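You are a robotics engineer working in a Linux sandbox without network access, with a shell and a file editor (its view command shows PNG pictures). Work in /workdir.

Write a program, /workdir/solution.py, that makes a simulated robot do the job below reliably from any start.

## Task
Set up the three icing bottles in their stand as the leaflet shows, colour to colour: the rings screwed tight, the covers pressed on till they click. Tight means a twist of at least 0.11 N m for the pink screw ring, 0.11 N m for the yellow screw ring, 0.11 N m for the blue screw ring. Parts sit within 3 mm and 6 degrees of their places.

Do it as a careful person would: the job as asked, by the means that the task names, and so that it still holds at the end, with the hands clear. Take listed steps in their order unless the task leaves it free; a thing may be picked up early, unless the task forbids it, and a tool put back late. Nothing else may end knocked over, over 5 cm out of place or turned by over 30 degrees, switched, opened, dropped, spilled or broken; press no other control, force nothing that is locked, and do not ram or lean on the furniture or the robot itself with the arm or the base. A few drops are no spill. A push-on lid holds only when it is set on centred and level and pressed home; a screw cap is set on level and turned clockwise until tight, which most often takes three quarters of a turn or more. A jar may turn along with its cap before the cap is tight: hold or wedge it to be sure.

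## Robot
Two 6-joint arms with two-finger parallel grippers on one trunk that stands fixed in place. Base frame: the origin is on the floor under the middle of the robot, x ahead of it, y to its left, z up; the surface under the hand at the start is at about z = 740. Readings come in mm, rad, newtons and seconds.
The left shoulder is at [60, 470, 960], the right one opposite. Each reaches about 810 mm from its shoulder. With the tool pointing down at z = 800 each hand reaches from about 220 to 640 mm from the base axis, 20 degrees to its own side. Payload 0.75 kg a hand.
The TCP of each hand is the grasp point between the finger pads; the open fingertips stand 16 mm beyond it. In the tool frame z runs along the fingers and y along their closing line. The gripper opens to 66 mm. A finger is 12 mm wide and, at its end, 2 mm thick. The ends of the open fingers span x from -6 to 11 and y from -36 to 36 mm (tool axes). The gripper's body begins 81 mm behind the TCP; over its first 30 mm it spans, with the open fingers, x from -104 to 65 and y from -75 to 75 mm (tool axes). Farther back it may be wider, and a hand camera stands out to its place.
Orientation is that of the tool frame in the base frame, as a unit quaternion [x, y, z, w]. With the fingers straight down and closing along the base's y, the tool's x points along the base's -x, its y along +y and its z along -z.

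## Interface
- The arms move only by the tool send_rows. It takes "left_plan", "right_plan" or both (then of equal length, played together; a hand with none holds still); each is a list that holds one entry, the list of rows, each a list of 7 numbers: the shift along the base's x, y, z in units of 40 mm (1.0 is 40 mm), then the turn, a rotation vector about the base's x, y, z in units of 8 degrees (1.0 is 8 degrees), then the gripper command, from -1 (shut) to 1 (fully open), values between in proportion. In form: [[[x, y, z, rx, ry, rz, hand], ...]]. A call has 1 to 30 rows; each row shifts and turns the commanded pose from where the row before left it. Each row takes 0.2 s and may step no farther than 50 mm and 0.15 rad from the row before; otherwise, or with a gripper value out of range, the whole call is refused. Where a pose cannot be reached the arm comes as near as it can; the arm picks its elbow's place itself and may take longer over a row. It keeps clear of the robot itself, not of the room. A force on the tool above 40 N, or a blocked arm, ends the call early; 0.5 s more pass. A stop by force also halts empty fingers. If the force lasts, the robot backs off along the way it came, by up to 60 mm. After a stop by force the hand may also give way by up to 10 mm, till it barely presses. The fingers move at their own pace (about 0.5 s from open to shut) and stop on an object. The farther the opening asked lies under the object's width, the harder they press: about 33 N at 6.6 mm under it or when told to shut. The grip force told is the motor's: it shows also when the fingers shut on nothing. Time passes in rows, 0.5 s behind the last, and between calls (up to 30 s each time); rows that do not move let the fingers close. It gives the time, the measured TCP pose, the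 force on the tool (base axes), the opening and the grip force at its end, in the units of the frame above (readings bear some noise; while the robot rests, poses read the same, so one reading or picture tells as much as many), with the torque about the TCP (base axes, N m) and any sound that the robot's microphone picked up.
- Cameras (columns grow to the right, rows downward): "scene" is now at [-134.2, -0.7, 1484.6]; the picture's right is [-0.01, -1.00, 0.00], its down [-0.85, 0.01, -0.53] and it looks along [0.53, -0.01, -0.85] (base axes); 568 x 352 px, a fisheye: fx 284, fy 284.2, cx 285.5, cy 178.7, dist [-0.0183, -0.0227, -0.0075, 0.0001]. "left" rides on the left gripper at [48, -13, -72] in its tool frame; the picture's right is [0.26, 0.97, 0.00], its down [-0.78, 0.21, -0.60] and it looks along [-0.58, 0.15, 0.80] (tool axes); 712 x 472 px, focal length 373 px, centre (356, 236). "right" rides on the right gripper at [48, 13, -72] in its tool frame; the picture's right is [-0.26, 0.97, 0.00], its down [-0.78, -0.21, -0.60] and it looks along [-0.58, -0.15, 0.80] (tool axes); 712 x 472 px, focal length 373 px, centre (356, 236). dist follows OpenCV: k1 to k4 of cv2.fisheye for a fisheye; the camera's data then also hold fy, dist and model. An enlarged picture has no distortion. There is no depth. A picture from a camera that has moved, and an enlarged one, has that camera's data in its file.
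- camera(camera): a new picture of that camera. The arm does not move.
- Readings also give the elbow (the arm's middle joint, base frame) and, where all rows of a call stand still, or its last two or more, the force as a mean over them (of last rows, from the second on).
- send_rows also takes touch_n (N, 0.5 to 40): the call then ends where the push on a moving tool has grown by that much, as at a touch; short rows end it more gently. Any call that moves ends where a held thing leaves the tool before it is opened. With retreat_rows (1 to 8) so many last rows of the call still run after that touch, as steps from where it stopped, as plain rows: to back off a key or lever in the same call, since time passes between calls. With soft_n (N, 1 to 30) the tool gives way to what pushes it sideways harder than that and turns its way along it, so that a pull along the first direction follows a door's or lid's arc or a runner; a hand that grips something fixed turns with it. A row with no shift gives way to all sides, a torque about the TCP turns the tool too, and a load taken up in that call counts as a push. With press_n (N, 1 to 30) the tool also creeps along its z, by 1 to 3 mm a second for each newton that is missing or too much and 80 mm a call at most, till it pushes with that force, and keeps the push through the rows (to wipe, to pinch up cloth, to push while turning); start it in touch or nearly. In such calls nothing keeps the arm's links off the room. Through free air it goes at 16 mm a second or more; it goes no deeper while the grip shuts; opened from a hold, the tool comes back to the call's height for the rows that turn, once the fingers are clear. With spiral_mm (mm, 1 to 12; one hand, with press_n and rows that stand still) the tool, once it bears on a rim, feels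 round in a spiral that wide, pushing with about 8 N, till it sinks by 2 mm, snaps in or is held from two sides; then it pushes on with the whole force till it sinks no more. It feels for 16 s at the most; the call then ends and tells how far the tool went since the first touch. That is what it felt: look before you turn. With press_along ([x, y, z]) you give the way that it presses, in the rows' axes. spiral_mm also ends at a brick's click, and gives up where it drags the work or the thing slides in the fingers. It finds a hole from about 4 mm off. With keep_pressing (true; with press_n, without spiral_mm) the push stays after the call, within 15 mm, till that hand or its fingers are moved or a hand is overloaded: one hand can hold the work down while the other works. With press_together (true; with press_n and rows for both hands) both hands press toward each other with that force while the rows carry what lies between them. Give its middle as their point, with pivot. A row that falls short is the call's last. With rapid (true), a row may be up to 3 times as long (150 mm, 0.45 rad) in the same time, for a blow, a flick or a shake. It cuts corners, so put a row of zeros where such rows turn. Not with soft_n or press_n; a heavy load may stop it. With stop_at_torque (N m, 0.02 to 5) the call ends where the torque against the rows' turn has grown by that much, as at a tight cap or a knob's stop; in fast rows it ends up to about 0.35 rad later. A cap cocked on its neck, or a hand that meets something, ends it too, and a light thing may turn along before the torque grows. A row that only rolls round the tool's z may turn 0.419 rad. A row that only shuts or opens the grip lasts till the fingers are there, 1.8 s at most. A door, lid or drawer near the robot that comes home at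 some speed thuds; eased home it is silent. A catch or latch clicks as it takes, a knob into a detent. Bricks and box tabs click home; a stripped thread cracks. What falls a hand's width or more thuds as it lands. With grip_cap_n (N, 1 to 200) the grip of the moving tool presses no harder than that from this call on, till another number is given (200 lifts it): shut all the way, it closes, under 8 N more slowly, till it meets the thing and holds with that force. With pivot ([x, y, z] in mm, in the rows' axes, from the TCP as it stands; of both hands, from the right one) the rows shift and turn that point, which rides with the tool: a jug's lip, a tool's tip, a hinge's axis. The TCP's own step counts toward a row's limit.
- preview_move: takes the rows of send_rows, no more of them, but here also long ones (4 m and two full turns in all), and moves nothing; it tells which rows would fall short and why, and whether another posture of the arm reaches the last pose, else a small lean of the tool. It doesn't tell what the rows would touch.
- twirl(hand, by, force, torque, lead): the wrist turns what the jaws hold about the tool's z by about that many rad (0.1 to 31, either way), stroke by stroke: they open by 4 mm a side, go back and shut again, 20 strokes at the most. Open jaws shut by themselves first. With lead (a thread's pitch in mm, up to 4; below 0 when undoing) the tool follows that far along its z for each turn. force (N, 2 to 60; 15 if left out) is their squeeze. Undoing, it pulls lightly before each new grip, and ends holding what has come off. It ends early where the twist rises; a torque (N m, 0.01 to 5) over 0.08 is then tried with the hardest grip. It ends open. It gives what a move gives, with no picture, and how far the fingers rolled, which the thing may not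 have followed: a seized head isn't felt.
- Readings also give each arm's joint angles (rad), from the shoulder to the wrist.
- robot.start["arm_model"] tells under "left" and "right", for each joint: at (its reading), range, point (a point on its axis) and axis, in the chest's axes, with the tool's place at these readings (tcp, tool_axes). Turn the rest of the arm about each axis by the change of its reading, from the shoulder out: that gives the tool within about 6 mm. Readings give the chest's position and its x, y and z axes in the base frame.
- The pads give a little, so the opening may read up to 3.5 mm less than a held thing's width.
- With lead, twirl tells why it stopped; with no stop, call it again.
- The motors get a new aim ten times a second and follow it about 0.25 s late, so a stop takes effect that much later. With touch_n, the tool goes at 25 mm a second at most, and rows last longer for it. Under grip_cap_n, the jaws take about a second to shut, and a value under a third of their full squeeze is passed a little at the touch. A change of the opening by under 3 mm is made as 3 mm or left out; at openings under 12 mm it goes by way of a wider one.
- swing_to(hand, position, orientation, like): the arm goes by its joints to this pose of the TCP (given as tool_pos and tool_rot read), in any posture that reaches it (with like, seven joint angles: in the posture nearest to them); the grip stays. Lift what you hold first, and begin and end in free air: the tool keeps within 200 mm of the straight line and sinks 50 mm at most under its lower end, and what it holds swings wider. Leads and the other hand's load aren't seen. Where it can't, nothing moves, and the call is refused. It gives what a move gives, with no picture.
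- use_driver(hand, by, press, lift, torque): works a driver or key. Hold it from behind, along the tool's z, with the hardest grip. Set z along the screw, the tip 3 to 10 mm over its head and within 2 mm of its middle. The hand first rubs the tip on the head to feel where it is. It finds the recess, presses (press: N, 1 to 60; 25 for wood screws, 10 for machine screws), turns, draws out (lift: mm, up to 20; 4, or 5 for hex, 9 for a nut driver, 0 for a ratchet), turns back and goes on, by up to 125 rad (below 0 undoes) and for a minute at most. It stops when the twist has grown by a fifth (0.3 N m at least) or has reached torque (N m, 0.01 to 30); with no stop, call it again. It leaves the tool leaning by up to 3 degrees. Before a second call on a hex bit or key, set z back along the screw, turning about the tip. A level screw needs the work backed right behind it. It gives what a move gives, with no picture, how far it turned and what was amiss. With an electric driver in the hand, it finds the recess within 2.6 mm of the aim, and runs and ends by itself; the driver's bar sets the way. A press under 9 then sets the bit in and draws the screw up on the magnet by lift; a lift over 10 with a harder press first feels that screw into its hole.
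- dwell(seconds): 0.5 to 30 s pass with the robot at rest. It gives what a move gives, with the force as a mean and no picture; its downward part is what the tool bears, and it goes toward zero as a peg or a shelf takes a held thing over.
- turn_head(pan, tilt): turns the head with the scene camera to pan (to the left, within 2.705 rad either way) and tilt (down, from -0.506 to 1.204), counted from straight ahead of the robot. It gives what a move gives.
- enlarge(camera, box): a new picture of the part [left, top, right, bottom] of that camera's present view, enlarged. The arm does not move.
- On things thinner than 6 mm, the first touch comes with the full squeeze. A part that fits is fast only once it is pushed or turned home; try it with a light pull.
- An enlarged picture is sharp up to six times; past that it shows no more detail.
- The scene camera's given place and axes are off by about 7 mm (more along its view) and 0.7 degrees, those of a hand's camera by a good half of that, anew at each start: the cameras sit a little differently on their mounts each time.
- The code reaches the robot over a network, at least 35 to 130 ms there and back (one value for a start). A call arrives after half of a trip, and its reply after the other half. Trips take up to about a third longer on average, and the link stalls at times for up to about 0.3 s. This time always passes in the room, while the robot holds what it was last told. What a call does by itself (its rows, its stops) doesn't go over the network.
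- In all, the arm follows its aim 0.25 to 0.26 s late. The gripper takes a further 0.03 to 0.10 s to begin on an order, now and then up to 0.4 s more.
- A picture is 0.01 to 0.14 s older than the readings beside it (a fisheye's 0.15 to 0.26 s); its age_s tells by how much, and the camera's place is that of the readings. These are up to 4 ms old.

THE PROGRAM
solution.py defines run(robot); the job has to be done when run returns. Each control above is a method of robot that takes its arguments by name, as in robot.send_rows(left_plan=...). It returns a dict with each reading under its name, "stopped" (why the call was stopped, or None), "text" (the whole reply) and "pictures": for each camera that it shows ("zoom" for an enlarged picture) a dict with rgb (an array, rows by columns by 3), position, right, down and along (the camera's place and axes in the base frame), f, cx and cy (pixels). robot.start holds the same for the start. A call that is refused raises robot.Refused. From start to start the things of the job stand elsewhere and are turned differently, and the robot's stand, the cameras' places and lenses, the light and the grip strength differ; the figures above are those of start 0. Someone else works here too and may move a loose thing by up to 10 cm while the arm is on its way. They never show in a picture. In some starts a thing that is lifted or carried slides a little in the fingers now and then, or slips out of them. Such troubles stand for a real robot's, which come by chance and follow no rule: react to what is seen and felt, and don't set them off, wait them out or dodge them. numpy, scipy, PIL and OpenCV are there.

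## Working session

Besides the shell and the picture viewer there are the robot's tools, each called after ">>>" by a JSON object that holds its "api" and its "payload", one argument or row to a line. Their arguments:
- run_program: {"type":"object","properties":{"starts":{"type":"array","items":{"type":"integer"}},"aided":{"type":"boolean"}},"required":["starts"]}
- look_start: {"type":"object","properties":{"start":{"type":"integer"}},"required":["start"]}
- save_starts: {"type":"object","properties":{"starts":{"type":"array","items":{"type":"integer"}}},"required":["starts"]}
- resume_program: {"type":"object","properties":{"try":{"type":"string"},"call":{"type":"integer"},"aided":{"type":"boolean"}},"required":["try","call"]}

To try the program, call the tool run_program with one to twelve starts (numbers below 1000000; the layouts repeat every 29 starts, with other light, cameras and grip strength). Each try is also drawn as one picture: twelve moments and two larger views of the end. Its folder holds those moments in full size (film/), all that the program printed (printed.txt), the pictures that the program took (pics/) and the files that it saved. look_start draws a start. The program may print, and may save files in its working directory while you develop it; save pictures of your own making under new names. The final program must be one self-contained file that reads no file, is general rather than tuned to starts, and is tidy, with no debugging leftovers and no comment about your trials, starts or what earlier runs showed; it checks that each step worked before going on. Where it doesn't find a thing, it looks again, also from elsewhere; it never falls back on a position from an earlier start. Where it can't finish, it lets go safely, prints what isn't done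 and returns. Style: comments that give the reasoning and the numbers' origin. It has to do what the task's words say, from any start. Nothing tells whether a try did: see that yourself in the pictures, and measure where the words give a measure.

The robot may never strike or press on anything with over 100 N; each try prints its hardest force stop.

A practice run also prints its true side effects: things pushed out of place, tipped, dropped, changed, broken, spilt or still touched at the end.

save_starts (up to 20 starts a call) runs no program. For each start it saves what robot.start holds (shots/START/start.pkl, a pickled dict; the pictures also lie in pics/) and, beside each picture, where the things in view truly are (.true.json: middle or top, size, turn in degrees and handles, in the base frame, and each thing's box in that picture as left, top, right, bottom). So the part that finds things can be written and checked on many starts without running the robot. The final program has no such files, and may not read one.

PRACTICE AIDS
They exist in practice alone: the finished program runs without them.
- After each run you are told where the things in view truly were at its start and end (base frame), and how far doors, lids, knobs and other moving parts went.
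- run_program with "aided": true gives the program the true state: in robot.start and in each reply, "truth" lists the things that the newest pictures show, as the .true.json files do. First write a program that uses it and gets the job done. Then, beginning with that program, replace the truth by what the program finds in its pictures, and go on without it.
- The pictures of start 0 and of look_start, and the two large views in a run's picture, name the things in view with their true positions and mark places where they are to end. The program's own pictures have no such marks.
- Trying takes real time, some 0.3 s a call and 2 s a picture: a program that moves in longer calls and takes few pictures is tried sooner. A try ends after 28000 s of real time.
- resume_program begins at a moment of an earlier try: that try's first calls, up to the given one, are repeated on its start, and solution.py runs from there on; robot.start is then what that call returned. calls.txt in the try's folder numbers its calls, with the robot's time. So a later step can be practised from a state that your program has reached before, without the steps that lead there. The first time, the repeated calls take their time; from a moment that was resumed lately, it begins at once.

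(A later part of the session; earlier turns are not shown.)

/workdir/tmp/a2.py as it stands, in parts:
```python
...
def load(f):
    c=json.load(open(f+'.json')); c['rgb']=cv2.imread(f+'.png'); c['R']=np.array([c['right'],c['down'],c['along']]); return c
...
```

```bash
cd /workdir && cat src/p5_world.py
```

```text
# ---------------------------------------------------------------- what is where

class World:
    """The robot's picture of the table, kept up to date by looking."""
    LOOSE = [40, 40, 0.2, 0.002, 0.002, 1.0]    # a thing that stands somewhere on a known level
    HOLE = Shape([(0, 30), (7, 30)])            # the board around a coupler, which hides its foot
    AREA = ((250, 760), (-440, 640))            # the part of the table that the arms can work on

    def __init__(self, robot):
        self.robot, self.belief = robot, Belief()
        self.left, self.right = (Arm(robot, hand, self.belief) for hand in ('left', 'right'))
        self.stand = Thing('stand', STAND, WALNUT, levels=[TABLE])
        self.bottles = {c: Thing(c + ' bottle', BOTTLE, PALE[c], 54) for c in COLOURS}
        self.couplers = [Thing('coupler', COUPLER, WHITE, 19, [BOARD - 7, BOARD, TABLE]) for _ in COLOURS]
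        self.nozzles = {c: Thing(m + ' nozzle', NOZZLES[m], METAL[m], 7.5) for c, m in NOZZLE_OF.items()}
        self.rings = {c: Thing(c + ' ring', RING, PLASTIC[c], 10) for c in COLOURS}
        self.covers = {c: Thing(c + ' cover', COVER, PLASTIC[c], 17) for c in COLOURS}
        self.things = [*self.covers.values(), *self.rings.values(), *self.bottles.values(),
                       *self.couplers, *self.nozzles.values(), self.stand]
        self.head = Head(robot, self.belief)

    def put(self, thing, pose, spread, holder=None):
        thing.pose, thing.holder = pose, holder
        self.belief.fade(thing, 0, spread)

    def standing(self):
        return [thing for thing in self.things if thing.pose is not None and not thing.in_hand()]

    def around(self, thing):
        """All else that may hide the thing, as (shape, pose)."""
        others = [(other.shape, other.place()) for other in self.things
                  if other is not thing and other.pose is not None]
        if thing in self.couplers and thing.pose is not None and abs(thing.place()[2, 3] - thing.levels[0]) < 3:
            others.append((self.HOLE, thing.place()))
        return others

    def sight(self, camera, view, thing):
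        """Matches the thing where it is believed to be, and learns from it. Gives the fit, or None."""
        view.eye = camera.eye()
        others, pose = self.around(thing), thing.place()
        links = thing.links(pose[:3, 3]) + camera.eye_links(pose[:3, 3])
        doubt = self.belief.doubt(links)
        reach = min(3 * np.sqrt(np.linalg.eigvalsh(doubt[:3, :3])[-1]) + 0.5, 35)
        if thing.in_hand():
            starts = [view.search(thing.shape, pose, reach, camera.tool()[:3, [0, 2]].T, others)]
        elif reach > 15 and thing is not self.stand:
            starts = view.candidates(thing.shape, thing.paint, pose, reach, 2)
            starts = [view.search(thing.shape, start, 5, others=others) for start in starts]
        else:
            starts = [view.search(thing.shape, pose, reach, others=others)]
        freedom = 4 * doubt + variances([0.5, 0.5, 0.5, 0.005, 0.005, 0.01])
        fits = [view.fit(thing.shape, start, freedom, others, 3 if reach < 10 else 5) for start in starts]
        fit = max(fits, key=lambda fit: fit.support, default=None)
        if fit is None or fit.support < (0.52 if thing.in_hand() else 0.6) or fit.length < 25 \
                or view.paint_share(thing.paint, thing.shape, fit.pose, others) < 0.4:
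            return None
        miss, information = step_between(pose, fit.pose), self.trusted(view, thing, fit)
        fit.surprise = miss @ self.belief.weight(links, information) @ miss
        if fit.surprise > 30:
            return None
        self.belief.learn(links, miss, information)
        view.eye = camera.eye()
        return fit

    @staticmethod
    def trusted(view, thing, fit):
        """The fit's information, less what small errors of the shape and of the edges take from it."""
        sight = apply(fit.pose, UP * thing.shape.height / 2) - view.eye[:3, 3]
        size = np.hypot(thing.shape.radius, thing.shape.height / 2)
        blur = 0.1 + 0.3 / view.scale_at(fit.pose[:3, 3])       # mm
        floor = variances([blur] * 3 + [2 * blur / size] * 3)
        floor[:3, :3] += np.outer(sight, sight) * (blur / size) ** 2
        return fit.information @ np.linalg.inv(np.eye(6) + floor @ fit.information)

    def in_view(self, view, thing, least=0.5):
        """Whether this share of the thing's lines is open to the camera."""
        pose = thing.place()
        middle = view.project(apply(pose, UP * thing.shape.height / 2))
        margin = thing.shape.radius * view.scale_at(pose[:3, 3])
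        if np.any(middle < -margin) or np.any(middle > view.size + margin):
            return False
        whole = thing.shape.lengths[thing.shape.lines_seen_from(apply(inverse(pose), view.eye[:3, 3]))].sum()
        return view.lines(thing.shape, pose, self.around(thing))[3].sum() > min(least * whole, 70)

    def look(self, arm, wanted=()):
        """Takes a hand picture and learns from all that it shows. Gives the view and the fits.

        A wanted thing that is not found at once is sought farther and farther from its place.
        """
        view, fits = arm.view(), {}
        for spread in (0, 0, 3, 9):     # what was missed may be found once the rest has set the camera right
            for thing in [thing for thing in self.things if thing.holder is arm] + self.standing():
                if fits.get(thing) or (spread and thing not in wanted) or not self.in_view(view, thing, 0.3):
                    continue
                self.belief.fade(thing, 1, spread * np.array(
                    [0.6, 0.1, 0.6, 0.005, 0.03, 0.01] if thing.in_hand() else [1, 1, 0.1, 0, 0, 0.012]))
                fits[thing] = self.sight(arm, view, thing)
        return view, fits

    # ---- the scene camera

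    def find(self, view, thing, pose, reach, count=12):
        """Fits of the thing within reach of the pose, best first, each with its merit."""
        others = self.around(thing)
        found = []
        for start in view.candidates(thing.shape, thing.paint, pose, reach, count):
            middle = apply(start, UP * thing.shape.height / 2)
            if any(other.shape.holds(apply(inverse(other.place()), middle), 5)
                   for other in self.standing() if other not in (thing, self.stand)):
                continue
            if thing in self.couplers and abs(pose[2, 3] - thing.levels[0]) < 1:
                others = self.around(thing) + [(self.HOLE, start)]
            for yaw in [0] if thing.round else np.radians([-30, 0, 30]):
                guess = view.search(thing.shape, start @ upright((0, 0, 0), yaw), 5, others=others)
                fit = view.fit(thing.shape, guess, variances([6, 6, 6, 0.01, 0.01, 0.2]), others, 3)
                fit.merit = fit.support * view.paint_share(thing.paint, thing.shape, fit.pose, others)
                fit.level = pose[2, 3]
                found.append(fit)
        return sorted(found, key=lambda fit: -fit.merit)

    def find_stand(self, view, middle, reach):
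        """The stand's pose from its three dots, or None."""
        dots = [[fit.pose[:3, 3] for fit in
                 self.find(view, Thing('dot', DOT, PLASTIC[c]), upright((*middle, TABLE + 40)), reach)
                 if fit.merit > 0.6] for c in COLOURS]
        for pink, yellow, blue in itertools.product(*dots):
            along = (blue - pink)[:2]
            if abs(np.linalg.norm(along) - 160) < 10 and np.linalg.norm((pink + blue - 2 * yellow)[:2]) < 12:
                return upright((*yellow[:2], TABLE), np.arctan2(along[1], along[0])) @ upright((0, -DOT_Y, 0))
        return None

    def survey(self, things):
        """Looks for these things all over the table. Gives those that were not found."""
        view = self.head.view(self.AREA)
        middle, reach = np.mean(self.AREA, axis=1), np.ptp(self.AREA, axis=1) / 2
        for thing in things:
            thing.pose = None
        for thing in sorted(things, key=lambda thing: thing is not self.stand):
            view.eye = self.head.eye()
            if thing is self.stand:
                pose = self.find_stand(view, middle, reach)
                if pose is not None:
                    self.put(thing, pose, [3, 3, 0.2, 0.002, 0.002, 0.03])
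            else:
                fits = self.find(view, thing, upright((*middle, thing.levels[0])), reach, 24 if thing.paint in (WHITE, METAL['silver']) else 8)
                if fits and fits[0].merit > 0.55:
                    pose = fits[0].pose
                    sight = pose[:3, 3] - view.eye[:3, 3]
                    place = pose[:3, 3] + sight * (fits[0].level - pose[2, 3]) / sight[2]
                    self.put(thing, upright(place, yaw_of(pose)), [3, 3, 0.2, 0.002, 0.002, 0.1])
            if thing.pose is not None:
                self.believe_anew(view, thing)
        return [thing for thing in things if thing.pose is None]

    def believe_anew(self, view, thing):
        """Ties a thing that the scene camera has just found to that camera's errors."""
        self.put(thing, thing.pose, self.LOOSE)
        fit = view.fit(thing.shape, thing.pose, variances([6, 6, 6, 0.01, 0.01, 0.1]), self.around(thing), 4)
        links = thing.links(thing.pose[:3, 3]) + self.head.eye_links(thing.pose[:3, 3])
        self.belief.learn(links, step_between(thing.pose, fit.pose), self.trusted(view, thing, fit))

    # ---- calibration

    def gauge_fingers(self, arm):
        """Finds how the camera sits on the hand, from the fingers at two openings over the bare table."""
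        for opening in (42, 66):
            arm.grip(opening)
            view, fingers = arm.view(masked=False), Fingers(arm.opening)
            if arm.grey is None:
                arm.grey = np.median(view.smooth[:100].reshape(-1, 3), axis=0)
            tool = arm.tool()
            links = arm.links(tool[:3, 3]) + arm.eye_links(tool[:3, 3])
            start = view.search(fingers, tool, 8, view.eye[:3, :2].T)
            fit = view.fit(fingers, start, 4 * self.belief.doubt(links), width=10)
            fit = view.fit(fingers, fit.pose, 4 * self.belief.doubt(links))
            if fit.support > 0.6:
                floor = variances([0.2, 0.2, 0.3, 0.003, 0.003, 0.003])
                self.belief.learn(links, step_between(tool, fit.pose),
                                  fit.information @ np.linalg.inv(np.eye(6) + floor @ fit.information))

    def viewpoint(self, arm, point, distance, swing, tilt):
        """A tool pose that shows the point clear of the fingers, or None.

        `swing` turns the hand away from the line from the shoulder.
        """
        sight = unit(arm.mount.pose[:3, :3] @ (0, -0.22, 1))
        for more in np.radians([0, 10, 20, 30]):
            axes = pointing(arm.chain.bearing(point) + swing, tilt + more)
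            pose = frame(axes, point - axes @ (arm.mount.pose[:3, 3] + distance * sight))
            if arm.chain.posture(pose) is not None:
                return pose
        return None

    def calibrate(self, arm, groups):
        """Looks at groups of things from several sides, which shows the errors of the joints."""
        for group, views in groups:
            middle = np.mean([thing.middle() for thing in group], axis=0)
            for distance, swing, tilt in views:
                pose = self.viewpoint(arm, middle, distance, np.radians(swing), np.radians(tilt))
                if pose is not None and pose[2, 3] > TABLE + 135:
                    arm.travel(pose, TABLE + 160)
                    self.look(arm)


class Head:
    """The scene camera, turned to the table once and then left so."""
    TILE = 76       # px of the fisheye; enlarged about 7 times, a tile shows all the detail there is

    def __init__(self, robot, belief):
        self.robot = robot
        robot.turn_head(pan=0.0, tilt=0.85)
        self.lens = robot.camera(camera='scene')['pictures']['scene']
        self.given = given_eye(self.lens)
        self.place = Placed(self.given)
        belief.fade(self.place, 0, [7, 7, 8, 0.01, 0.01, 0.01])     # the task's 7 mm and 0.7 degrees

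    def eye(self):
        return self.place.pose

    def eye_links(self, point):
        return [(self.place, -carry(self.eye()[:3, 3], point))]

    def view(self, area):
        """A sharp picture of this part of the table, ((x0, x1), (y0, y1)), and of what stands on it."""
        lens = self.lens
        points = np.array(list(itertools.product(*np.linspace(*np.transpose(area), 5).T, (TABLE, TABLE + 100))))
        matrix = np.array([[lens['f'], 0, lens['cx']], [0, lens['fy'], lens['cy']], [0, 0, 1.0]])
        pixels = cv2.fisheye.projectPoints(apply(inverse(self.eye()), points)[None], np.zeros(3), np.zeros(3),
                                           matrix, np.array(lens['dist'], float))[0][0]
        low, high = pixels.min(axis=0), pixels.max(axis=0)
        counts = np.ceil((high - low) / self.TILE).astype(int)
        lefts, tops = ((low + high)[k] / 2 + self.TILE * (np.arange(counts[k]) - counts[k] / 2) for k in (0, 1))
        zooms = [self.robot.enlarge(camera='scene', box=[int(left - 3), int(top - 3), int(left + self.TILE + 3),
                                                         int(top + self.TILE + 3)])['pictures']['zoom']
                 for left in lefts for top in tops]
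        view = View(stitched(zooms, 1800), self.eye())
        front = list(itertools.product(range(260, 400, 20), range(-300, 400, 40), [TABLE]))
        view.grey = np.median(sampled(view.smooth, view.project(np.array(front))), axis=0)
        return view
```

```bash
cd /workdir && cat src/p6_hands.py
```

```text
# ---------------------------------------------------------------- taking and setting down

PINCH = np.array([3.0, 0, 12])      # the middle of the pads' ends, in the tool frame


def hand_points(opening):
    """Points on the outside of the fingers, the camera and the gripper's body, in the tool frame."""
    wedge = np.reshape(Fingers(opening).sides(Fingers.WEDGE), (2, 2, 4, 3))
    along = [tip + (root - tip) * share for tip, root in wedge for share in np.linspace(0, 1, 9)]
    camera = itertools.product(range(30, 81, 10), range(-40, 41, 10), (-46,))
    body = itertools.product(np.linspace(-104, 65, 13), np.linspace(-75, 75, 11), (-76,))
    return np.vstack([*along, *Fingers(opening).sides(Fingers.KNUCKLE), list(camera), list(body)])


class Handler:
    """One arm at work on the things."""
    ROOM = 20       # mm by which the fingers open wider than the part
    SEATED = [0.4, 0.4, 1.0, 0.01, 0.01, 0.02]      # the play of a part in its seat

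    def __init__(self, world, arm):
        self.world, self.arm = world, arm

    # ---- planning

    def is_clear(self, tool, thing, opening):
        points = apply(tool, hand_points(opening))
        return points[:, 2].min() > TABLE + 1 and not any(
            other.shape.holds(apply(inverse(other.place()), points), 2.0).any()
            for other in self.world.standing() if other is not thing)

    def effort(self, tool):
        """How awkward a tool pose is. Near full stretch the arm follows its aim badly."""
        chain = self.arm.chain
        above = shifted(tool, UP * 50)
        if chain.posture(tool) is None or chain.posture(above) is None:
            return np.inf
        swing = wrap(np.arctan2(-tool[0, 1], tool[1, 1]) - chain.bearing(tool[:3, 3]))
        return np.degrees(abs(swing)) / 10 + max(chain.stretch(above) - 555, 0) / 2

    def grasps(self, thing, pose, tilt):
        """The tool poses with this tilt that hold the thing at the pose."""
        bearing = self.arm.chain.bearing(pose[:3, 3])
        swings = np.radians(np.arange(-90, 91, 15)) if thing.round \
            else wrap(yaw_of(pose) + np.arange(4) * np.pi / 2 - bearing)
        turns = [pointing(bearing + swing, tilt) for swing in sorted(swings, key=abs) if abs(swing) < 2]
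        return [frame(axes, apply(pose, UP * thing.waist) - axes @ PINCH) for axes in turns]

    def handiest(self, thing, pose, tilt, room):
        """The effort and the pose of the first of these grasps that is within reach and clear."""
        for tool in self.grasps(thing, pose, tilt):
            if self.effort(tool) < np.inf and self.is_clear(tool, thing, thing.width() + room):
                return self.effort(tool), tool
        return np.inf, None

    def plan(self, thing, goal, room, rigid=False):
        """Where to take the thing so that the same hold also brings it upright to the goal.

        The thing may arrive turned about its axis, unless the move is to be rigid.
        """
        place, plans = thing.place(), [(np.inf, None)]
        for tilt in np.radians(np.arange(0, 45, 4)):
            if rigid:
                options = [(self.effort(tool) + self.effort(goal @ inverse(place) @ tool), tool)
                           for tool in self.grasps(thing, place, tilt)
                           if self.is_clear(tool, thing, thing.width() + room)]
            else:
                effort, tool = self.handiest(thing, place, tilt, room)
                options = [(effort + self.handiest(thing, goal, tilt, 14)[0], tool)]
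            plans += [(effort + np.degrees(tilt), tool) for effort, tool in options]
        effort, tool = min(plans, key=lambda plan: plan[0])
        if effort == np.inf:
            raise Trouble(f'the {self.arm.hand} hand finds no way to take the {thing.name}')
        return tool

    def top_near(self, point, radius):
        """The height of the tallest thing that stands within this radius of the point."""
        return max([TABLE] + [thing.top() for thing in self.world.standing()
                              if np.linalg.norm((thing.middle() - point)[:2]) < radius + thing.shape.radius])

    def cruise(self):
        """A height of the TCP at which the hand and its load pass over everything."""
        hanging = [thing.waist + 14 for thing in self.world.things if thing.holder is self.arm]
        return max(thing.top() for thing in self.world.standing()) + 20 + max([20] + hanging)

    @staticmethod
    def behind(tool, height):
        """A pose above the tool pose and a little behind it, from where the camera sees what lies under it."""
        return shifted(tool, UP * height + 28 * unit(tool[:3, 0] * (1, 1, 0)))

    def come_down(self, tool, point, height):
        """Goes over the tool pose, this high, and then down to it, steering the point (tool frame)."""
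        arm = self.arm
        path = arm.line_to(shifted(tool, UP * max(height, 28)), 10)
        path += arm.line_to(shifted(tool, UP * 28), 6, path[-1])
        arm.follow(path + arm.line_to(shifted(tool, UP * 18), 3, path[-1]))
        arm.home_in(point, apply(tool, point))

    # ---- taking

    def take_hold(self, thing, plan, room):
        """Brings the open fingers round the thing and shuts them. `plan` gives the tool pose."""
        world, arm = self.world, self.arm
        arm.asked_opening = min(thing.width() + room, OPEN)
        tool = plan()
        hover = self.top_near(thing.middle(), 15) - apply(tool, PINCH)[2] + 20
        arm.travel(self.behind(tool, hover + 15), self.cruise())
        world.belief.fade(thing, 1, [1, 1, 0, 0, 0, 0.02] if thing.holder else [2, 2, 0, 0, 0, 0.05])
        if not world.look(arm, [world.stand, thing])[1].get(thing):
            raise Trouble(f'the {thing.name} is not where it was')
        self.come_down(plan(), PINCH, hover)
        world.belief.fade(thing, 1, [0.5, 0.5, 0, 0, 0, 0.01])
        if not world.look(arm, [thing])[1].get(thing):
            raise Trouble(f'the {thing.name} is not between the fingers')
        arm.grip(0)
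        if abs(arm.opening + 1 - thing.width()) > 4:
            raise Trouble(f'the fingers have missed the {thing.name}')

    def pick(self, thing, seat):
        world, arm = self.world, self.arm
        self.take_hold(thing, lambda: self.plan(thing, seat.place(), self.ROOM), self.ROOM)
        held = inverse(arm.tool()) @ thing.place()
        held[1, 3] -= apply(held, UP * thing.waist)[1]
        world.put(thing, held, [0.7, 0.4, 0.7, 0.03, 0.03, 0.02], arm)
        arm.slide(shifted(arm.tool(), UP * 12), 3)
        arm.slide(shifted(arm.tool(), UP * 25), 8)
        if not world.look(arm, [thing])[1].get(thing):
            raise Trouble(f'the {thing.name} is not in the hand')

    # ---- setting down

    def tool_for(self, thing, goal):
        """The tool pose that brings the held thing to the goal."""
        tilt = np.arccos(abs(thing.pose[2, 2]))
        wish = self.handiest(thing, goal, tilt, 8)[1]
        if wish is None:
            raise Trouble(f'the {self.arm.hand} hand finds no way to set the {thing.name} in its place')
        yaw = yaw_of(wish @ thing.pose)
        if not thing.round:
            yaw += wrap(yaw_of(goal) - yaw, np.pi / 2)
        return upright(goal[:3, 3], yaw) @ inverse(thing.pose)

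    def look_at_both(self, thing, seat):
        """Looks afresh at the held thing and at what it is to go on."""
        world = self.world
        world.belief.fade(world.stand, 1, [0.7, 0.7, 0.1, 0, 0, 0.002])
        world.belief.fade(thing, 1, [0.3, 0.1, 0.3, 0.005, 0.01, 0.005])
        fits = world.look(self.arm, [thing, world.stand])[1]
        if not fits.get(thing):
            raise Trouble(f'the {thing.name} is not in the hand')
        return fits.get(world.stand) or fits.get(seat.base)

    def line_up(self, thing, seat):
        """Brings the held thing to just above where it enters its seat."""
        arm = self.arm
        tool = self.tool_for(thing, seat.place())
        clear = self.top_near(seat.place()[:3, 3], 5) - seat.place()[2, 3]
        arm.travel(shifted(tool, UP * (clear + 32)), self.cruise())
        if not self.look_at_both(thing, seat):
            raise Trouble(f'the {seat.base.name} is not where it was')
        height = clear + 15 - seat.entry
        for _ in range(3):
            self.come_down(shifted(self.tool_for(thing, seat.place()), UP * (seat.entry + 3)), thing.pose[:3, 3], height)
            self.look_at_both(thing, seat)
            if np.linalg.norm(self.miss(thing, seat)[:2]) < 0.9:
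                break
            height = 0

    @staticmethod
    def miss(thing, seat):
        return thing.place()[:3, 3] - seat.place()[:3, 3]

    def lower(self, thing, seat, force):
        """Lowers the held thing until it is stopped. Tells whether it has reached the seat."""
        for _ in range(3):
            if self.arm.feel_down(self.miss(thing, seat)[2] + 8, force):
                break
        return self.miss(thing, seat)[2] < 2

    @staticmethod
    def seated(thing, seat):
        """The pose that the thing takes in the seat, in the frame of the seat's base."""
        yaw = yaw_of(inverse(seat.base.place()) @ thing.place())
        return upright(seat.pose[:3, 3], yaw if thing.round else yaw - wrap(yaw, np.pi / 2))

    def release(self, thing, seat):
        self.world.put(thing, self.seated(thing, seat), self.SEATED, seat.base)
        self.let_go(thing, 14)

    def let_go(self, thing, room):
        arm = self.arm
        arm.grip(min(thing.width() + room, OPEN))
        height = self.top_near(thing.middle(), 15) - apply(arm.tool(), PINCH)[2] + 15
        path = arm.line_to(shifted(arm.tool(), UP * height), 6)
        arm.follow(path + arm.line_to(self.behind(arm.tool(), height + 10), 10, path[-1]))

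    # ---- sliding the stand

    def slide_stand(self, waypoints):
        """Slides the stand through these poses, by the bottle in its middle."""
        world, arm, stand = self.world, self.arm, self.world.stand
        bottle = world.bottles['yellow']
        self.take_hold(bottle, lambda: self.plan(bottle, waypoints[-1] @ bottle.pose, 12, rigid=True), 12)
        for goal in waypoints + waypoints[-1:]:
            hold = inverse(stand.pose) @ arm.tool()
            if np.all(np.abs(step_between(stand.pose, goal)) < (8, 8, 8, 0.06, 0.06, 0.06)):
                continue
            arm.slide(goal @ hold, 8)
            moved = arm.tool() @ inverse(hold)
            world.put(stand, upright((*moved[:2, 3], TABLE), yaw_of(moved)), [3, 3, 0.2, 0.002, 0.002, 0.05])
            world.belief.fade(bottle, 1, [0.3, 0.3, 3, 0.02, 0.02, 0.02])
            if not world.look(arm, [stand])[1].get(stand):
                raise Trouble('the stand has not come along')
        arm.grip(bottle.width() + 3)
        world.put(bottle, self.seated(bottle, Seat(stand, (0, 0, 14), 0)), self.SEATED, stand)
        world.belief.fade(stand, 1, [1, 1, 0, 0, 0, 0.01])
        self.let_go(bottle, 12)
```

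```bash
cd /workdir && for f in dev/dbg.py dev/setup.py dev/f1.py dev/g2.py dev/g3.py dev/ed.py dev/off.py dev/viz.py; do echo "### $f"; cat $f; done
```

```text
### dev/dbg.py


# ======================= development hooks
import pickle, time, traceback
np.set_printoptions(precision=2,suppress=True,linewidth=170)
class Rec:
    """records all calls, for offline replay"""
    def __init__(s,robot):
        s.r=robot; s.start=robot.start; s.Refused=robot.Refused; s.calls=[]; s.last=robot.start; s.truth={}
    def __getattr__(s,name):
        def f(**k):
            r=getattr(s.r,name)(**k); c=dict(r)
            c['pictures']={n:{**{a:b for a,b in p.items() if a!='rgb'},'png':cv2.imencode('.png',p['rgb'],[cv2.IMWRITE_PNG_COMPRESSION,1])[1].tobytes()} for n,p in r.get('pictures',{}).items()}
            s.calls.append((name,k,c))
            if 'clock' in r: s.last=r
            for t in r.get('truth') or []: s.truth[t['name']]=t
            return r
        return f
    def save(s): pickle.dump((s.start,s.calls),open('calls.pkl','wb'))
LOG=open('log.txt','w'); REC=None; VIEWS=[]
def log(*a): print(f'[{len(REC.calls)} {REC.last["clock"]:.0f}s]',*a,file=LOG,flush=True)
def snap(w,view,extra=()):
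    VIEWS.append(dict(call=len(REC.calls),eye=view.eye.copy(),free=cv2.imencode('.png',view.free)[1].tobytes(),grey=view.grey,held=[t.name for t in w.things if t.in_hand()],things=[(t.name,t.place().copy()) for t in w.things if t.pose is not None]+list(extra)))
_sight=World.sight
def sight(self,camera,view,thing,*a,**k):
    p0=thing.place().copy(); f=_sight(self,camera,view,thing,*a,**k)
    log('   sight',thing.name,'HELD' if thing.in_hand() else '','NONE' if f is None else f'sup {f.support:.2f} len {f.length:.0f} chi {f.surprise:.1f} miss {step_between(p0,f.pose)[:3]} {np.degrees(step_between(p0,f.pose)[3:])} -> {thing.pose[:3,3]}')
    return f
World.sight=sight
_look=World.look
def look(self,arm,*a,**k):
    r=_look(self,arm,*a,**k); snap(self,r[0])
    log('look',arm.hand,arm.tool()[:3,3],'off',np.degrees(arm.offsets.value),'play',arm.play.value*1000,'mount',step_between(arm.given_mount,arm.mount.pose)[:3],np.degrees(step_between(arm.given_mount,arm.mount.pose)[3:]))
    return r
World.look=look
_follow=Arm.follow
def follow(self,path):
    _follow(self,path); r=self.reply; e=step_between(self.chain.pose(path[-1]),self.tool())
    log(' move',self.hand[0],len(path),'at',self.tool()[:3,3].round(1),'err',e[:3].round(1),'dq',np.round((self.true_joints()-path[-1])*1000).astype(int),'F',r[self.hand+'_force'],'op',self.opening,r.get('sound',''))
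_home=Arm.home_in
def home_in(self,point,target):
    n=len(REC.calls); e0=apply(self.tool(),point)-target; _home(self,point,target); log(' home',e0.round(1),'->',(apply(self.tool(),point)-target).round(1),len(REC.calls)-n,'calls')
Arm.home_in=home_in
_feel=Arm.feel_down
def feel_down(self,depth,force):
    p=self.tool()[:3,3]; r=_feel(self,depth,force); log(' feel',round(depth,1),force,r,'moved',(self.tool()[:3,3]-p).round(1),'F',self.reply[self.hand+'_force'],self.reply.get('sound','')); return r
Arm.feel_down=feel_down
Arm.follow=follow
def run(robot):
    global REC
    REC=Rec(robot)
    try: main(REC)
    except Exception as e: log(traceback.format_exc()); print('EXC',repr(e))
    finally: REC.save(); pickle.dump(VIEWS,open('views.pkl','wb'))
import io
class _P(pickle.Pickler):
    def persistent_id(s,o):
        if isinstance(o,Rec): return ('rec',)
        if isinstance(o,type) and globals().get(o.__name__) is o and o.__module__==World.__module__: return ('g',o.__name__)
        if isinstance(o,Shape):
            for k,v in globals().items():
                if v is o and k.isupper(): return ('g',k)
            for k,v in NOZZLES.items():
                if v is o: return ('n',k)
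class _U(pickle.Unpickler):
    def persistent_load(s,p): return REC if p[0]=='rec' else globals()[p[1]] if p[0]=='g' else NOZZLES[p[1]]
BASE=[0]
def ckpt(o,tag=''):
    n=BASE[0]+len(REC.calls); _P(open(f'ck{n}.pkl','wb')).dump(o); log('CHECKPOINT',n,tag)
def restore(run,n):
    BASE[0]=n; return _U(open(f'/workdir/runs/{run}/ck{n}.pkl','rb')).load()
def truth(*names):
    for t in REC.calls[-1][2].get('truth') or []:
        if any(n in t['name'] for n in names): log('   TRUTH',t['name'],t['centre'],'yaw',t['yaw'],'tilt',t['tilt'],t['foot_top_z'],{k:v for k,v in t.items() if k not in('name','centre','yaw','tilt','foot_top_z','size','box')} or '')
_grip=Arm.grip
def grip(self,o,**k):
    r=_grip(self,o,**k); log(' grip',o,'->',self.opening,r[self.hand+'_grip_force'],'F',r[self.hand+'_force'],'at',self.tool()[:3,3],r['stopped'] or '',r.get('sound','')); return r
Arm.grip=grip
def show(arm,tag=''):
    r=arm.reply; h=arm.hand; t=[l for l in r['text'].split('\n') if not l.startswith(('left','right','clock','chest','head','truth'))]
    log(tag,'at',arm.tool()[:3,3],'F',r[h+'_force'],'M',r[h+'_moment'],'op',arm.opening,r['stopped'] or '',t or '')
### dev/setup.py
def park(arm):
    side=np.sign(arm.chain.shoulder[1]); arm.travel(frame(pointing(0,0),(320,side*500,980)),980)
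def setup(robot):
    w=World(robot)
    for arm in(w.left,w.right):
        side=np.sign(arm.chain.shoulder[1]); p=np.array([330,side*230,960])
        arm.travel(frame(pointing(side*-np.pi/2,0),p),960); w.gauge_fingers(arm); log('mount',step_between(arm.given_mount,arm.mount.pose)[:3],arm.grey)
        park(arm)
    t=time.process_time(); miss=w.survey(w.things); log('missing',[m.name for m in miss],time.process_time()-t)
    for t in w.standing(): log(t.name,t.pose[:3,3],np.degrees(yaw_of(t.pose)).round(1))
    w.calibrate(w.left,[(list(w.bottles.values()),[(260,0,10),(230,45,0),(230,-45,5)]),(w.couplers,[(220,0,0)]),([w.stand],[(280,0,10),(250,55,10),(220,-30,15)])])
    park(w.left)
    w.calibrate(w.right,[(list(w.rings.values()),[(280,0,10),(240,50,0),(240,-50,10),(220,0,25)]),([w.stand],[(330,0,25)]),(list(w.nozzles.values()),[(220,-20,0)])])
    park(w.right)
    for t in w.standing(): log(t.name,t.pose[:3,3],np.degrees(yaw_of(t.pose)).round(1))
    return w
### dev/f1.py
def relax(arm):
    arm.send([np.zeros(6)]*8,press_n=1,press_along=[0,0,-1]); show(arm,' relaxed')
def insert(h,thing,seat,*tag):
    w,arm=h.world,h.arm
    h.line_up(thing,seat); truth(*tag); log('MISS',thing.name,h.miss(thing,seat),'held',thing.pose[:3,3],'lean',np.degrees(lean_of(thing.place())).round(1),'yaw',np.degrees(wrap(yaw_of(thing.place())-yaw_of(seat.place()),np.pi/2)).round(1)); ckpt(w,'above '+thing.name)
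    ok=h.lower(thing,seat,6); log('LOWER',thing.name,ok,h.miss(thing,seat))
    if not ok:
        arm.grip(thing.width()+3); w.look(arm); truth(*tag); log('EASED')
    h.release(thing,seat); f=w.look(arm,[w.stand,thing])[1]; truth(*tag); log('NOW',thing.name,bool(f.get(thing)),thing.pose[:3,3],np.degrees(lean_of(thing.pose)).round(1)); ckpt(w,'placed '+thing.name)
def drag(h,*goals):
    w=h.world; h.slide_stand([upright((x,y,TABLE),np.radians(a)) for x,y,a in goals]); f=w.look(h.arm,[w.stand])[1]; truth('stand','yellow icing'); log('DRAG',bool(f.get(w.stand)),w.stand.pose[:3,3],np.degrees(yaw_of(w.stand.pose))); ckpt(w,'dragged')
def pick(h,t,seat):
    try: h.pick(t,seat)
    except Trouble as e:
        log('TROUBLE',e)
        if t.in_hand(): raise
        h.arm.asked_opening=66; park(h.arm); w=h.world; log('missing',[m.name for m in w.survey([x for x in w.things if x.holder is None and x is not w.stand])]); h.pick(t,seat)
def left_part(w):
    h=Handler(w,w.left)
    for c in ('yellow','blue','pink'):
        b=w.bottles[c]; seat=Seat(w.stand,(POCKET_X[c],0,14),26)
        pick(h,b,seat); truth(c+' icing'); insert(h,b,seat,c+' icing','stand')
        if c=='yellow': drag(h,(370,100,-90))
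    for c,t in zip(COLOURS,w.couplers):
        seat=Seat(w.bottles[c],(0,0,72),10)
        pick(h,t,seat); truth('coupler'); insert(h,t,seat,c+' icing','coupler')
    drag(h,(315,-45,-90)); park(w.left); ckpt(w,'left done')
def nozzles(w):
    h=Handler(w,w.right)
    for c in COLOURS:
        t=w.nozzles[c]; seat=Seat(w.bottles[c],(0,0,85),11)
        pick(h,t,seat); truth(NOZZLE_OF[c]); insert(h,t,seat,c+' icing',NOZZLE_OF[c])
def main(robot):
    w=setup(robot); ckpt(w,'setup'); left_part(w); nozzles(w)
    print('done',len(REC.calls))
### dev/g2.py
def full(*names):
    for t in REC.calls[-1][2].get('truth') or []:
        if any(n in t['name'] for n in names): log('   FULL',t)
def screw_grasp(h,ring):
    w,arm=h.world,h.arm
    def plan():
        p=ring.place(); return frame(pointing(arm.chain.bearing(p[:3,3]),0),apply(p,UP*(3+16)))
    h.take_hold(ring,plan,14)
def roll(arm,a,n=1,**k):
    q=arm.joints[5]; z=inverse(frame(arm.chain.pose(arm.joints)[:3,:3]))[2,:3]
    r=arm.send([np.r_[0,0,0,z*a/n]]*n+[np.zeros(6)]*2,**k); log('ROLL',a,'got %.3f'%(arm.joints[5]-q),'M',r['right_moment'],r.get('right_mean force'),r['stopped'] or '',r.get('sound',''),[k for k in r if 'sound' in k or 'heard' in k])
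def screw(h,ring,c,torque):
    w,arm=h.world,h.arm
    for i in range(5):
        r=arm.call('twirl',hand='right',by=8.0,force=15,torque=torque,lead=3); show(arm,'TWIRL'); arm.asked_opening=arm.opening; arm.slack=arm.HANGING
        rolled=float(r['fingers rolled']); ring.pose[2,3]-=rolled*3/2/np.pi; w.belief.fade(ring,1,[.3,.3,1,0,0,0])
        w.look(arm); truth(c+' screw'); log('ring z',ring.pose[2,3])
        if r['stopped']: break
        arm.asked_opening=48; p=ring.place(); arm.home_in(np.zeros(3),apply(p,UP*19))
### dev/g3.py
def main(robot):
    w=restore('022_start0',493); h=Handler(w,w.right); arm=w.right; ring=w.rings['blue']
    for r in w.rings.values(): r.pose[2,3]=80
    screw(h,ring,'blue',0.15); ckpt(w,'tight')
    arm.grip(48)
    for a in (.3,.3,-.3,-.3,.1): roll(arm,a,3)
    arm.grip(0); show(arm,'gripped')
    for i in range(7):
        roll(arm,.04,2); arm.view(); truth('blue screw','blue icing')
    roll(arm,-.05,2); arm.grip(48); arm.view(); truth('blue screw','blue icing','stand'); h.let_go(ring,14)
    t=w.covers['blue']; seat=Seat(w.bottles['blue'],(0,0,90),9)
    pick(h,t,seat); truth('blue nozzle cover'); h.line_up(t,seat); truth('blue nozzle cover'); log('MISS',h.miss(t,seat)); ckpt(w,'above cover')
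    h.lower(t,seat,5); log('LOWER',h.miss(t,seat)); arm.view(); truth('blue nozzle cover')
    for f in (8,14,20,28):
        arm.send([np.zeros(6)]*10,press_n=f,press_along=[0,0,-1]); show(arm,f'PRESS {f}'); log(h.miss(t,seat)); arm.view(); truth('blue nozzle cover')
    relax(arm); h.release(t,seat); w.look(arm); truth('blue nozzle cover'); full('blue nozzle cover')
### dev/ed.py
def sub(f,a,b,n=1):
    f=f if '/' in f else __import__('glob').glob(f'src/{f}*.py')[0]
    s=open(f).read(); assert s.count(a)>=1,(f,a); assert n!=1 or s.count(a)==1,('many',f,a); open(f,'w').write(s.replace(a,b))
def between(f,a,b,new):
    """replace from a up to (not including) b; b=None: to the end"""
    f=f if '/' in f else __import__('glob').glob(f'src/{f}*.py')[0]
    s=open(f).read(); i=s.index(a); j=len(s) if b is None else s.index(b,i+1); open(f,'w').write(s[:i]+new+s[j:])
### dev/off.py
import glob,sys,time,copy
for f in sorted(glob.glob('src/p[0-9]*.py'))+['dev/viz.py','dev/shapes.py']: exec(compile(open(f).read(),f,'exec'))
def unpng(p):
    p=dict(p); p['rgb']=cv2.imdecode(np.frombuffer(p.pop('png'),np.uint8),1); return p
def shape_of(n):
    k=n.split()[-1]
    return NOZZLES[n.split()[0]] if k=='nozzle' else dict(stand=STAND,bottle=BOTTLE,coupler=COUPLER,ring=RING,cover=COVER,dot=DOT)[k]
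def kind(n): return n.split()[0] if n.endswith('nozzle') else n.split()[-1]
class Run:
    def __init__(s,d):
        s.d=d=d if '/' in d else 'runs/'+d; s.start,s.calls=pickle.load(open(d+'/calls.pkl','rb')); s.views=pickle.load(open(d+'/views.pkl','rb'))
    def pic(s,n):
        while not s.calls[n-1][2]['pictures']: n-=1
        return unpng(list(s.calls[n-1][2]['pictures'].values())[0])
    def view(s,r):
        v=View(s.pic(r['call']),r['eye'],r.get('grey')); v.free=cv2.imdecode(np.frombuffer(r['free'],np.uint8),0); return v
    def at(s,n): return min(s.views,key=lambda r:abs(r['call']-n))
    def overlay(s,n,scale=1,crop=None):
        r=s.at(n); im=draw(s.view(r),[(shape_of(a),p) for a,p in r['things']],scale)
        if crop: im=im[crop[1]*scale:crop[3]*scale,crop[0]*scale:crop[2]*scale]
        im=im[::-1,::-1].copy(); cv2.putText(im,str(r['call']),(4,18),0,.6,(255,255,255),2); return im
### dev/viz.py
import pickle
np.set_printoptions(precision=2,suppress=True,linewidth=170)
def draw(v,items,scale=1,im=None,others=(),gamma=.8):
    if im is None:
        im=cv2.resize((255*(v.rgb[...,::-1]/255.)**gamma).astype(np.uint8),None,fx=scale,fy=scale,interpolation=cv2.INTER_CUBIC)
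        m=cv2.resize(v.free,im.shape[1::-1],interpolation=0)==0; im[m]=im[m]//2+np.array([50,0,0],np.uint8)
    for k,(sh,pose) in enumerate(items):
        pts,px,n,l=v.lines(sh,pose,[o for j,o in enumerate(items) if j!=k and hasattr(o[0],'holds')]+list(others))
        if not len(px): continue
        miss,clear=v.nearest_edges(px,n,1.2)
        for p,m,c in zip(px,miss,clear):
            cv2.circle(im,tuple(np.rint(((p+.5)*scale-.5)*16).astype(int)),14,(0,255,0) if abs(m)<1.5 and c>.4 else (0,0,255),-1,cv2.LINE_AA,4)
    return im
def tile(ims,c,out='tmp/m.png',size=None):
    if size: ims=[cv2.resize(i,None,fx=size/max(i.shape[:2]),fy=size/max(i.shape[:2]),interpolation=cv2.INTER_AREA) for i in ims]
    H=max(i.shape[0] for i in ims);W=max(i.shape[1] for i in ims)
    ims=[cv2.copyMakeBorder(i,0,H-i.shape[0],0,W-i.shape[1],0) for i in ims]
    while len(ims)%c: ims.append(ims[0]*0)
    cv2.imwrite(out,np.vstack([np.hstack(ims[i:i+c]) for i in range(0,len(ims),c)]))
```

View /workdir/start0/pics/000_scene.png

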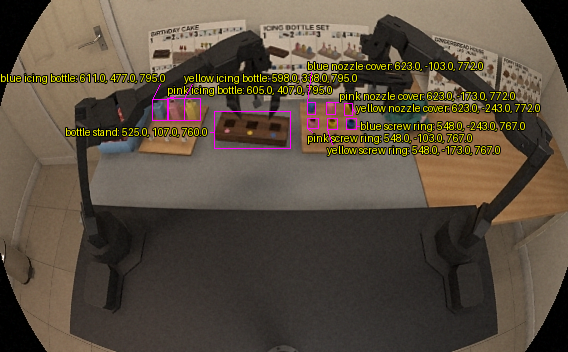

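```bash
cd /workdir && ls runs | tail -12; grep -v sight runs/023_start0/log.txt | cut -c1-330 | head -50; echo ------; grep -v sight runs/024_start0/log.txt | cut -c1-300 | head -60
```

```text
019_start0
019_start3
019_start4
019_start5
020_start0
020_start3
020_start4
020_start6
021_start0
022_start0
023_start0
024_start0
[1 865s] TWIRL at [ 316.26 -124.75  855.21] F [0.1, 1.2, 0.7] M [-0.07, 0.12, -0.03] op 65.7  ['fingers rolled: 6.004', 'strokes: 4']
[1 865s] [ 0.93  0.42  1.69  0.02  1.05 -0.37] clock: 865.4
left_tool_pos: [315.9, 492.0, 996.1]
left_tool_rot: [-0.025, 0.999, -0.01, 0.018]
left_force: [-0.2, 0.1, -0.9]
left_mean force: [-0.05, 0.0, -0.12]
left_moment: [-0.01, -0.01, 0.0]
left_
[2 865s] look right [ 316.81 -124.6   855.27] off [ 0.42  0.08  0.13 -1.42 -0.08  4.47] play [-0.22  0.38 -0.4  -2.3  -1.24  0.68] mount [ 3.03 -0.32 -1.65] [-0.3  -0.03  0.36]
[2 865s]    TRUTH bottle stand [317.0, -47.0, 760.0] yaw -91.0 tilt 0 [740.0, 780.0] 
[2 865s]    TRUTH blue icing bottle [316.0, -127.0, 795.0] yaw 178.0 tilt 0 [754.0, 836.0] 
[2 865s]    TRUTH blue screw ring [316.0, -127.0, 844.0] yaw 148.0 tilt 0 [831.0, 857.0] 
[3 887s] TWIRL at [ 316.29 -123.51  855.45] F [0.0, -0.9, 0.5] M [-0.09, 0.13, -0.04] op 49.5  ['fingers rolled: 6.004', 'strokes: 3']
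[3 887s] [0.93 0.42 1.68 0.02 1.05 2.48] clock: 886.8
left_tool_pos: [315.9, 492.0, 996.1]
left_tool_rot: [-0.025, 0.999, -0.01, 0.018]
left_force: [-0.2, -0.3, -0.7]
left_mean force: [-0.24, -0.11, -0.13]
left_moment: [-0.01, 0.01, -0.01]
l
[4 887s] look right [ 317.03 -123.8   856.06] off [ 0.43  0.07  0.13 -1.45 -0.09  4.48] play [-0.7  -1.04 -0.57 -2.44  0.67  0.28] mount [ 2.93 -0.3  -1.67] [-0.33 -0.01  0.36]
[4 887s]    TRUTH bottle stand [317.0, -47.0, 760.0] yaw -91.0 tilt 0 [740.0, 780.0] 
[4 887s]    TRUTH blue icing bottle [315.0, -127.0, 795.0] yaw 179.0 tilt 0 [754.0, 836.0] 
[4 887s]    TRUTH blue screw ring [315.0, -127.0, 841.0] yaw 164.0 tilt 0 [828.0, 854.0] 
[5 916s] TWIRL at [ 314.53 -124.16  855.25] F [-0.5, -1.2, -0.4] M [-0.02, 0.03, -0.05] op 48.7  ['fingers rolled: 6.004', 'strokes: 3']
[5 916s] [0.93 0.42 1.69 0.02 1.06 2.2 ] clock: 916.0
left_tool_pos: [315.9, 492.0, 996.1]
left_tool_rot: [-0.025, 0.999, -0.01, 0.018]
left_force: [0.3, 0.3, -0.6]
left_mean force: [-0.05, -0.19, 0.15]
left_moment: [0.02, 0.01, 0.01]
left_o
[6 916s] look right [ 314.56 -124.32  855.13] off [ 0.44  0.08  0.12 -1.48 -0.07  4.51] play [-0.2  -0.22 -0.04 -1.6   0.26  0.26] mount [ 2.97 -0.36 -1.66] [-0.36 -0.03  0.35]
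[6 916s]    TRUTH bottle stand [317.0, -46.0, 760.0] yaw -91.0 tilt 0 [740.0, 780.0] 
[6 916s]    TRUTH blue icing bottle [316.0, -127.0, 795.0] yaw 179.0 tilt 0 [754.0, 836.0] 
[6 916s]    TRUTH blue screw ring [316.0, -127.0, 838.0] yaw 179.0 tilt 0 [825.0, 851.0] 
[7 945s] TWIRL at [ 315.4  -124.16  856.18] F [1.5, 0.3, 0.1] M [-0.07, 0.07, -0.03] op 65.8 the twist at the wrist rose to the torque asked for ['fingers rolled: 0.541', 'strokes: 3', 'stopped: the twist at the wrist rose to the torque asked for']
[7 945s] [ 0.93  0.42  1.68  0.02  1.06 -0.09] clock: 945.1
left_tool_pos: [315.9, 492.0, 996.1]
left_tool_rot: [-0.025, 0.999, -0.01, 0.018]
left_force: [0.0, 0.1, -0.3]
left_mean force: [-0.09, -0.12, -0.08]
left_moment: [0.02, 0.0, -0.01]
left_
[8 945s] look right [ 315.71 -124.52  856.22] off [ 0.44  0.08  0.13 -1.49 -0.08  4.52] play [-0.29 -0.2   0.19 -1.94  0.3  -0.27] mount [ 2.98 -0.39 -1.66] [-0.37 -0.03  0.35]
[8 945s]    TRUTH bottle stand [317.0, -46.0, 760.0] yaw -91.0 tilt 0 [740.0, 780.0] 
[8 945s]    TRUTH blue icing bottle [316.0, -126.0, 795.0] yaw 180.0 tilt 0 [754.0, 836.0] 
[8 945s]    TRUTH blue screw ring [316.0, -126.0, 838.0] yaw 132.0 tilt 0 [825.0, 850.0] 
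------
[1 867s] TWIRL at [ 317.03 -124.77  854.97] F [-0.2, -0.5, 0.9] M [-0.12, 0.13, 0.0] op 65.7  ['fingers rolled: 7.994', 'strokes: 4']
[2 867s] look right [ 317.39 -124.86  855.25] off [ 0.44  0.04  0.19 -1.48 -0.11  4.53] play [-0.21 -0.56 -0.16 -1.14 -0.36  0.78] mount [ 2.98 -0.43 -1.67] [-0.37 -0.02  0.35]
[2 867s]    TRUTH blue screw ring [316.0, -126.0, 843.0] yaw 33.0 tilt 0 [830.0, 856.0] 
[2 867s] ring z 76.30252332449051
[5 871s]  home [1.7 2.4 4.6] -> [ 0.2 -0.2 -0.8] 3 calls
[6 973s] TWIRL at [ 317.57 -125.    835.36] F [-0.5, -0.5, -0.5] M [0.03, -0.09, 0.01] op 65.9 the twist at the wrist rose to the torque asked for ['fingers rolled: 4.538', 'strokes: 5', 'stopped: the twist at the wrist rose to the torque asked for']
[7 973s] look right [ 317.11 -125.43  835.04] off [ 0.44  0.03  0.21 -1.48 -0.12  4.53] play [-0.09  0.39  0.61  0.87  1.25  0.57] mount [ 2.97 -0.43 -1.68] [-0.37 -0.02  0.35]
[7 973s]    TRUTH blue screw ring [314.0, -125.0, 841.0] yaw 123.0 tilt 0 [828.0, 853.0] 
[7 973s] ring z 74.1434675206105
[7 973s] CHECKPOINT 500 tight
[8 974s]  grip 48 -> 47.9 0.0 F [-0.6, -1.2, 0.0] at [ 316.78 -125.08  835.14]  
[9 976s] ROLL 0.3 got 0.300 M [0.0, -0.03, 0.02] [0.7, 0.46, 0.56]   []
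[10 978s] ROLL 0.3 got 0.308 M [0.0, -0.07, 0.03] [-1.47, -2.03, -0.23]   []
[11 979s] ROLL -0.3 got -0.297 M [0.05, -0.11, 0.01] [-1.77, -1.81, -0.33]   []
[12 981s] ROLL -0.3 got -0.307 M [-0.04, 0.1, -0.05] [-1.38, -1.47, 0.02]   []
[13 982s] ROLL 0.1 got 0.096 M [-0.12, 0.11, -0.06] [-0.09, -0.55, 0.75]   []
[14 984s]  grip 0 -> 30.8 32.8 F [-0.6, -1.4, 1.0] at [ 316.15 -125.74  835.63]  
[14 984s] gripped at [ 316.15 -125.74  835.63] F [-0.6, -1.4, 1.0] M [-0.06, 0.11, -0.01] op 30.8  
[15 986s] ROLL 0.04 got 0.032 M [-0.08, 0.08, 0.07] [-0.54, -0.24, -0.13]   []
[16 986s]    TRUTH blue icing bottle [314.0, -125.0, 795.0] yaw 177.0 tilt 0 [754.0, 836.0] 
[16 986s]    TRUTH blue screw ring [314.0, -126.0, 841.0] yaw 121.0 tilt 0 [828.0, 854.0] 
[17 987s] ROLL 0.04 got 0.045 M [-0.13, 0.12, 0.05] [-0.52, -0.55, 0.3]   []
[18 987s]    TRUTH blue icing bottle [314.0, -125.0, 795.0] yaw 177.0 tilt 0 [754.0, 836.0] 
[18 987s]    TRUTH blue screw ring [314.0, -126.0, 841.0] yaw 119.0 tilt 0 [828.0, 854.0] 
[19 989s] ROLL 0.04 got 0.037 M [-0.11, 0.11, 0.08] [0.56, 1.17, 0.82]   []
[20 989s]    TRUTH blue icing bottle [314.0, -125.0, 795.0] yaw 177.0 tilt 0 [754.0, 836.0] 
[20 989s]    TRUTH blue screw ring [314.0, -125.0, 841.0] yaw 117.0 tilt 0 [828.0, 854.0] 
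[21 990s] ROLL 0.04 got 0.045 M [-0.09, 0.13, 0.09] [-0.64, -1.24, 0.08]   []
[22 990s]    TRUTH blue icing bottle [314.0, -125.0, 795.0] yaw 177.0 tilt 0 [754.0, 836.0] 
[22 990s]    TRUTH blue screw ring [314.0, -125.0, 841.0] yaw 114.0 tilt 0 [828.0, 853.0] 
[23 992s] ROLL 0.04 got 0.039 M [0.01, 0.08, 0.05] [-1.16, -1.7, 0.34]   []
[24 992s]    TRUTH blue icing bottle [314.0, -125.0, 795.0] yaw 177.0 tilt 0 [754.0, 836.0] 
[24 992s]    TRUTH blue screw ring [314.0, -125.0, 841.0] yaw 112.0 tilt 0 [828.0, 853.0] 
[25 994s] ROLL 0.04 got 0.038 M [0.06, 0.01, 0.09] [-2.24, -2.7, -0.32]   []
[26 994s]    TRUTH blue icing bottle [314.0, -125.0, 795.0] yaw 177.0 tilt 0 [754.0, 836.0] 
[26 994s]    TRUTH blue screw ring [314.0, -125.0, 841.0] yaw 110.0 tilt 0 [828.0, 853.0] 
[27 995s] ROLL 0.04 got 0.044 M [-0.06, 0.18, 0.08] [0.02, 0.12, 1.1]   []
[28 995s]    TRUTH blue icing bottle [314.0, -125.0, 795.0] yaw 177.0 tilt 0 [754.0, 836.0] 
[28 995s]    TRUTH blue screw ring [314.0, -125.0, 841.0] yaw 107.0 tilt 0 [828.0, 853.0] 
[29 997s] ROLL -0.05 got -0.037 M [-0.04, 0.11, -0.06] [-2.33, -2.36, -0.1]   []
[30 998s]  grip 48 -> 46.8 0.0 F [-3.1, -9.0, 4.1] at [ 318.1  -128.79  835.46]  
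[31 998s]    TRUTH bottle stand [316.0, -45.0, 760.0] yaw -92.0 tilt 0 [740.0, 780.0] 
[31 998s]    TRUTH blue icing bottle [314.0, -123.0, 796.0] yaw 178.0 tilt 3 [754.0, 838.0] 
[31 998s]    TRUTH blue screw ring [314.0, -121.0, 841.0] yaw 110.0 tilt 3 [827.0, 855.0] 
[32 999s]  grip 46.8 -> 46.8 0.1 F [-2.3, -7.6, 2.5] at [ 318.18 -128.79  835.55]  
[33 1003s]  move r 14 at [ 293.1 -126.2  918.6] err [2.  9.6 8.4] dq [  6  -4 -25   7  -4   5] F [4.4, 5.1, -1.5] op 47.9 
[34 1008s]  move r 14 at [ 596.7 -116.4  833.9] err [ 1.3  4.9 -2.1] dq [ -6  16 -21  79   3 -70] F [1.5, 0.4, 1.2] op 50.8 
[35 1008s] look right [ 596.72 -116.43  833.93] off [ 0.44  0.03  0.21 -1.48 -0.12  4.53] play [-0.  0.  0.  0.  0.  0.] mount [ 2.97 -0.43 -1.68] [-0.37 -0.02  0.35]
[35 1008s] TROUBLE the blue cover is not where it was
[36 1015s]  move r 25 at [ 329.1 -494.1 1006.3] err [ 9.1  5.9 26.3] dq [ 23 -25 -67   4  44  11] F [5.4, -0.2, 1.0] op 65.8 
[46 1015s] Traceback (most recent call last):
  File "solution.py", line 1412, in pick
    try: h.pick(t,seat)
         ~~~~~~^^^^^^^^
  File "solution.py", line 1206, in pick
    self.take_hold(thing, lambda: self.plan(thing, seat.place(), self.ROOM), self.ROOM)
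    ~~~~~~~~~~~~~~^^^^^^^^^^^^^^^^^^^^^^^^^^^^^^^^^^^^^^^^^^^^^^^^^^^^^^^^^^^^^^^^^^^^^
  File "solution.py", line 1195, in take_hold
    raise Trouble(f'the {thing.name} is not where it was')
<run_path>.Trouble: the blue cover is not where it was
```

```bash
cd /workdir && python3 -c "
import pickle
s=pickle.load(open('shots/0/start.pkl','rb'))
for h in ('left','right'): print(s['arm_model'][h]['range'], s['arm_model'][h]['axis'][-1], s['arm_model'][h]['tool_axes'])
"; ls runs/023_start0 runs/023_start0/film | head -30; cat runs/023_start0/printed.txt | cut -c1-300 | tail; sed -n 50,90p <(grep -v sight runs/023_start0/log.txt | cut -c1-200)
```

```text
[[-3.05433, 3.05433], [-1.81514, 1.22173], [0.0, 0.0], [0.03491, 3.10669], [-3.05433, 3.05433], [-1.8326, 2.19911], [-3.05433, 3.05433]] [0.0091, -0.0126, 0.9999] [[-1.0, 0.0012, 0.0083], [0.0013, 0.9999, 0.0126], [-0.0083, 0.0126, -0.9999]]
[[-3.05433, 3.05433], [-1.81514, 1.22173], [0.0, 0.0], [0.03491, 3.10669], [-3.05433, 3.05433], [-1.8326, 2.19911], [-3.05433, 3.05433]] [-0.0079, -0.0082, -0.9999] [[-1.0, -0.0008, 0.0071], [-0.0009, 1.0, -0.0082], [-0.0071, -0.0082, -0.9999]]
runs/023_start0:
calls.pkl
calls.txt
film
film.png
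log.txt
pics
printed.txt
solution.py
views.pkl

runs/023_start0/film:
00_640s.png
01_674s.png
02_674s.png
03_714s.png
04_756s.png
05_756s.png
06_798s.png
07_798s.png
08_865s.png
09_916s.png
10_916s.png
11_945s.png
```

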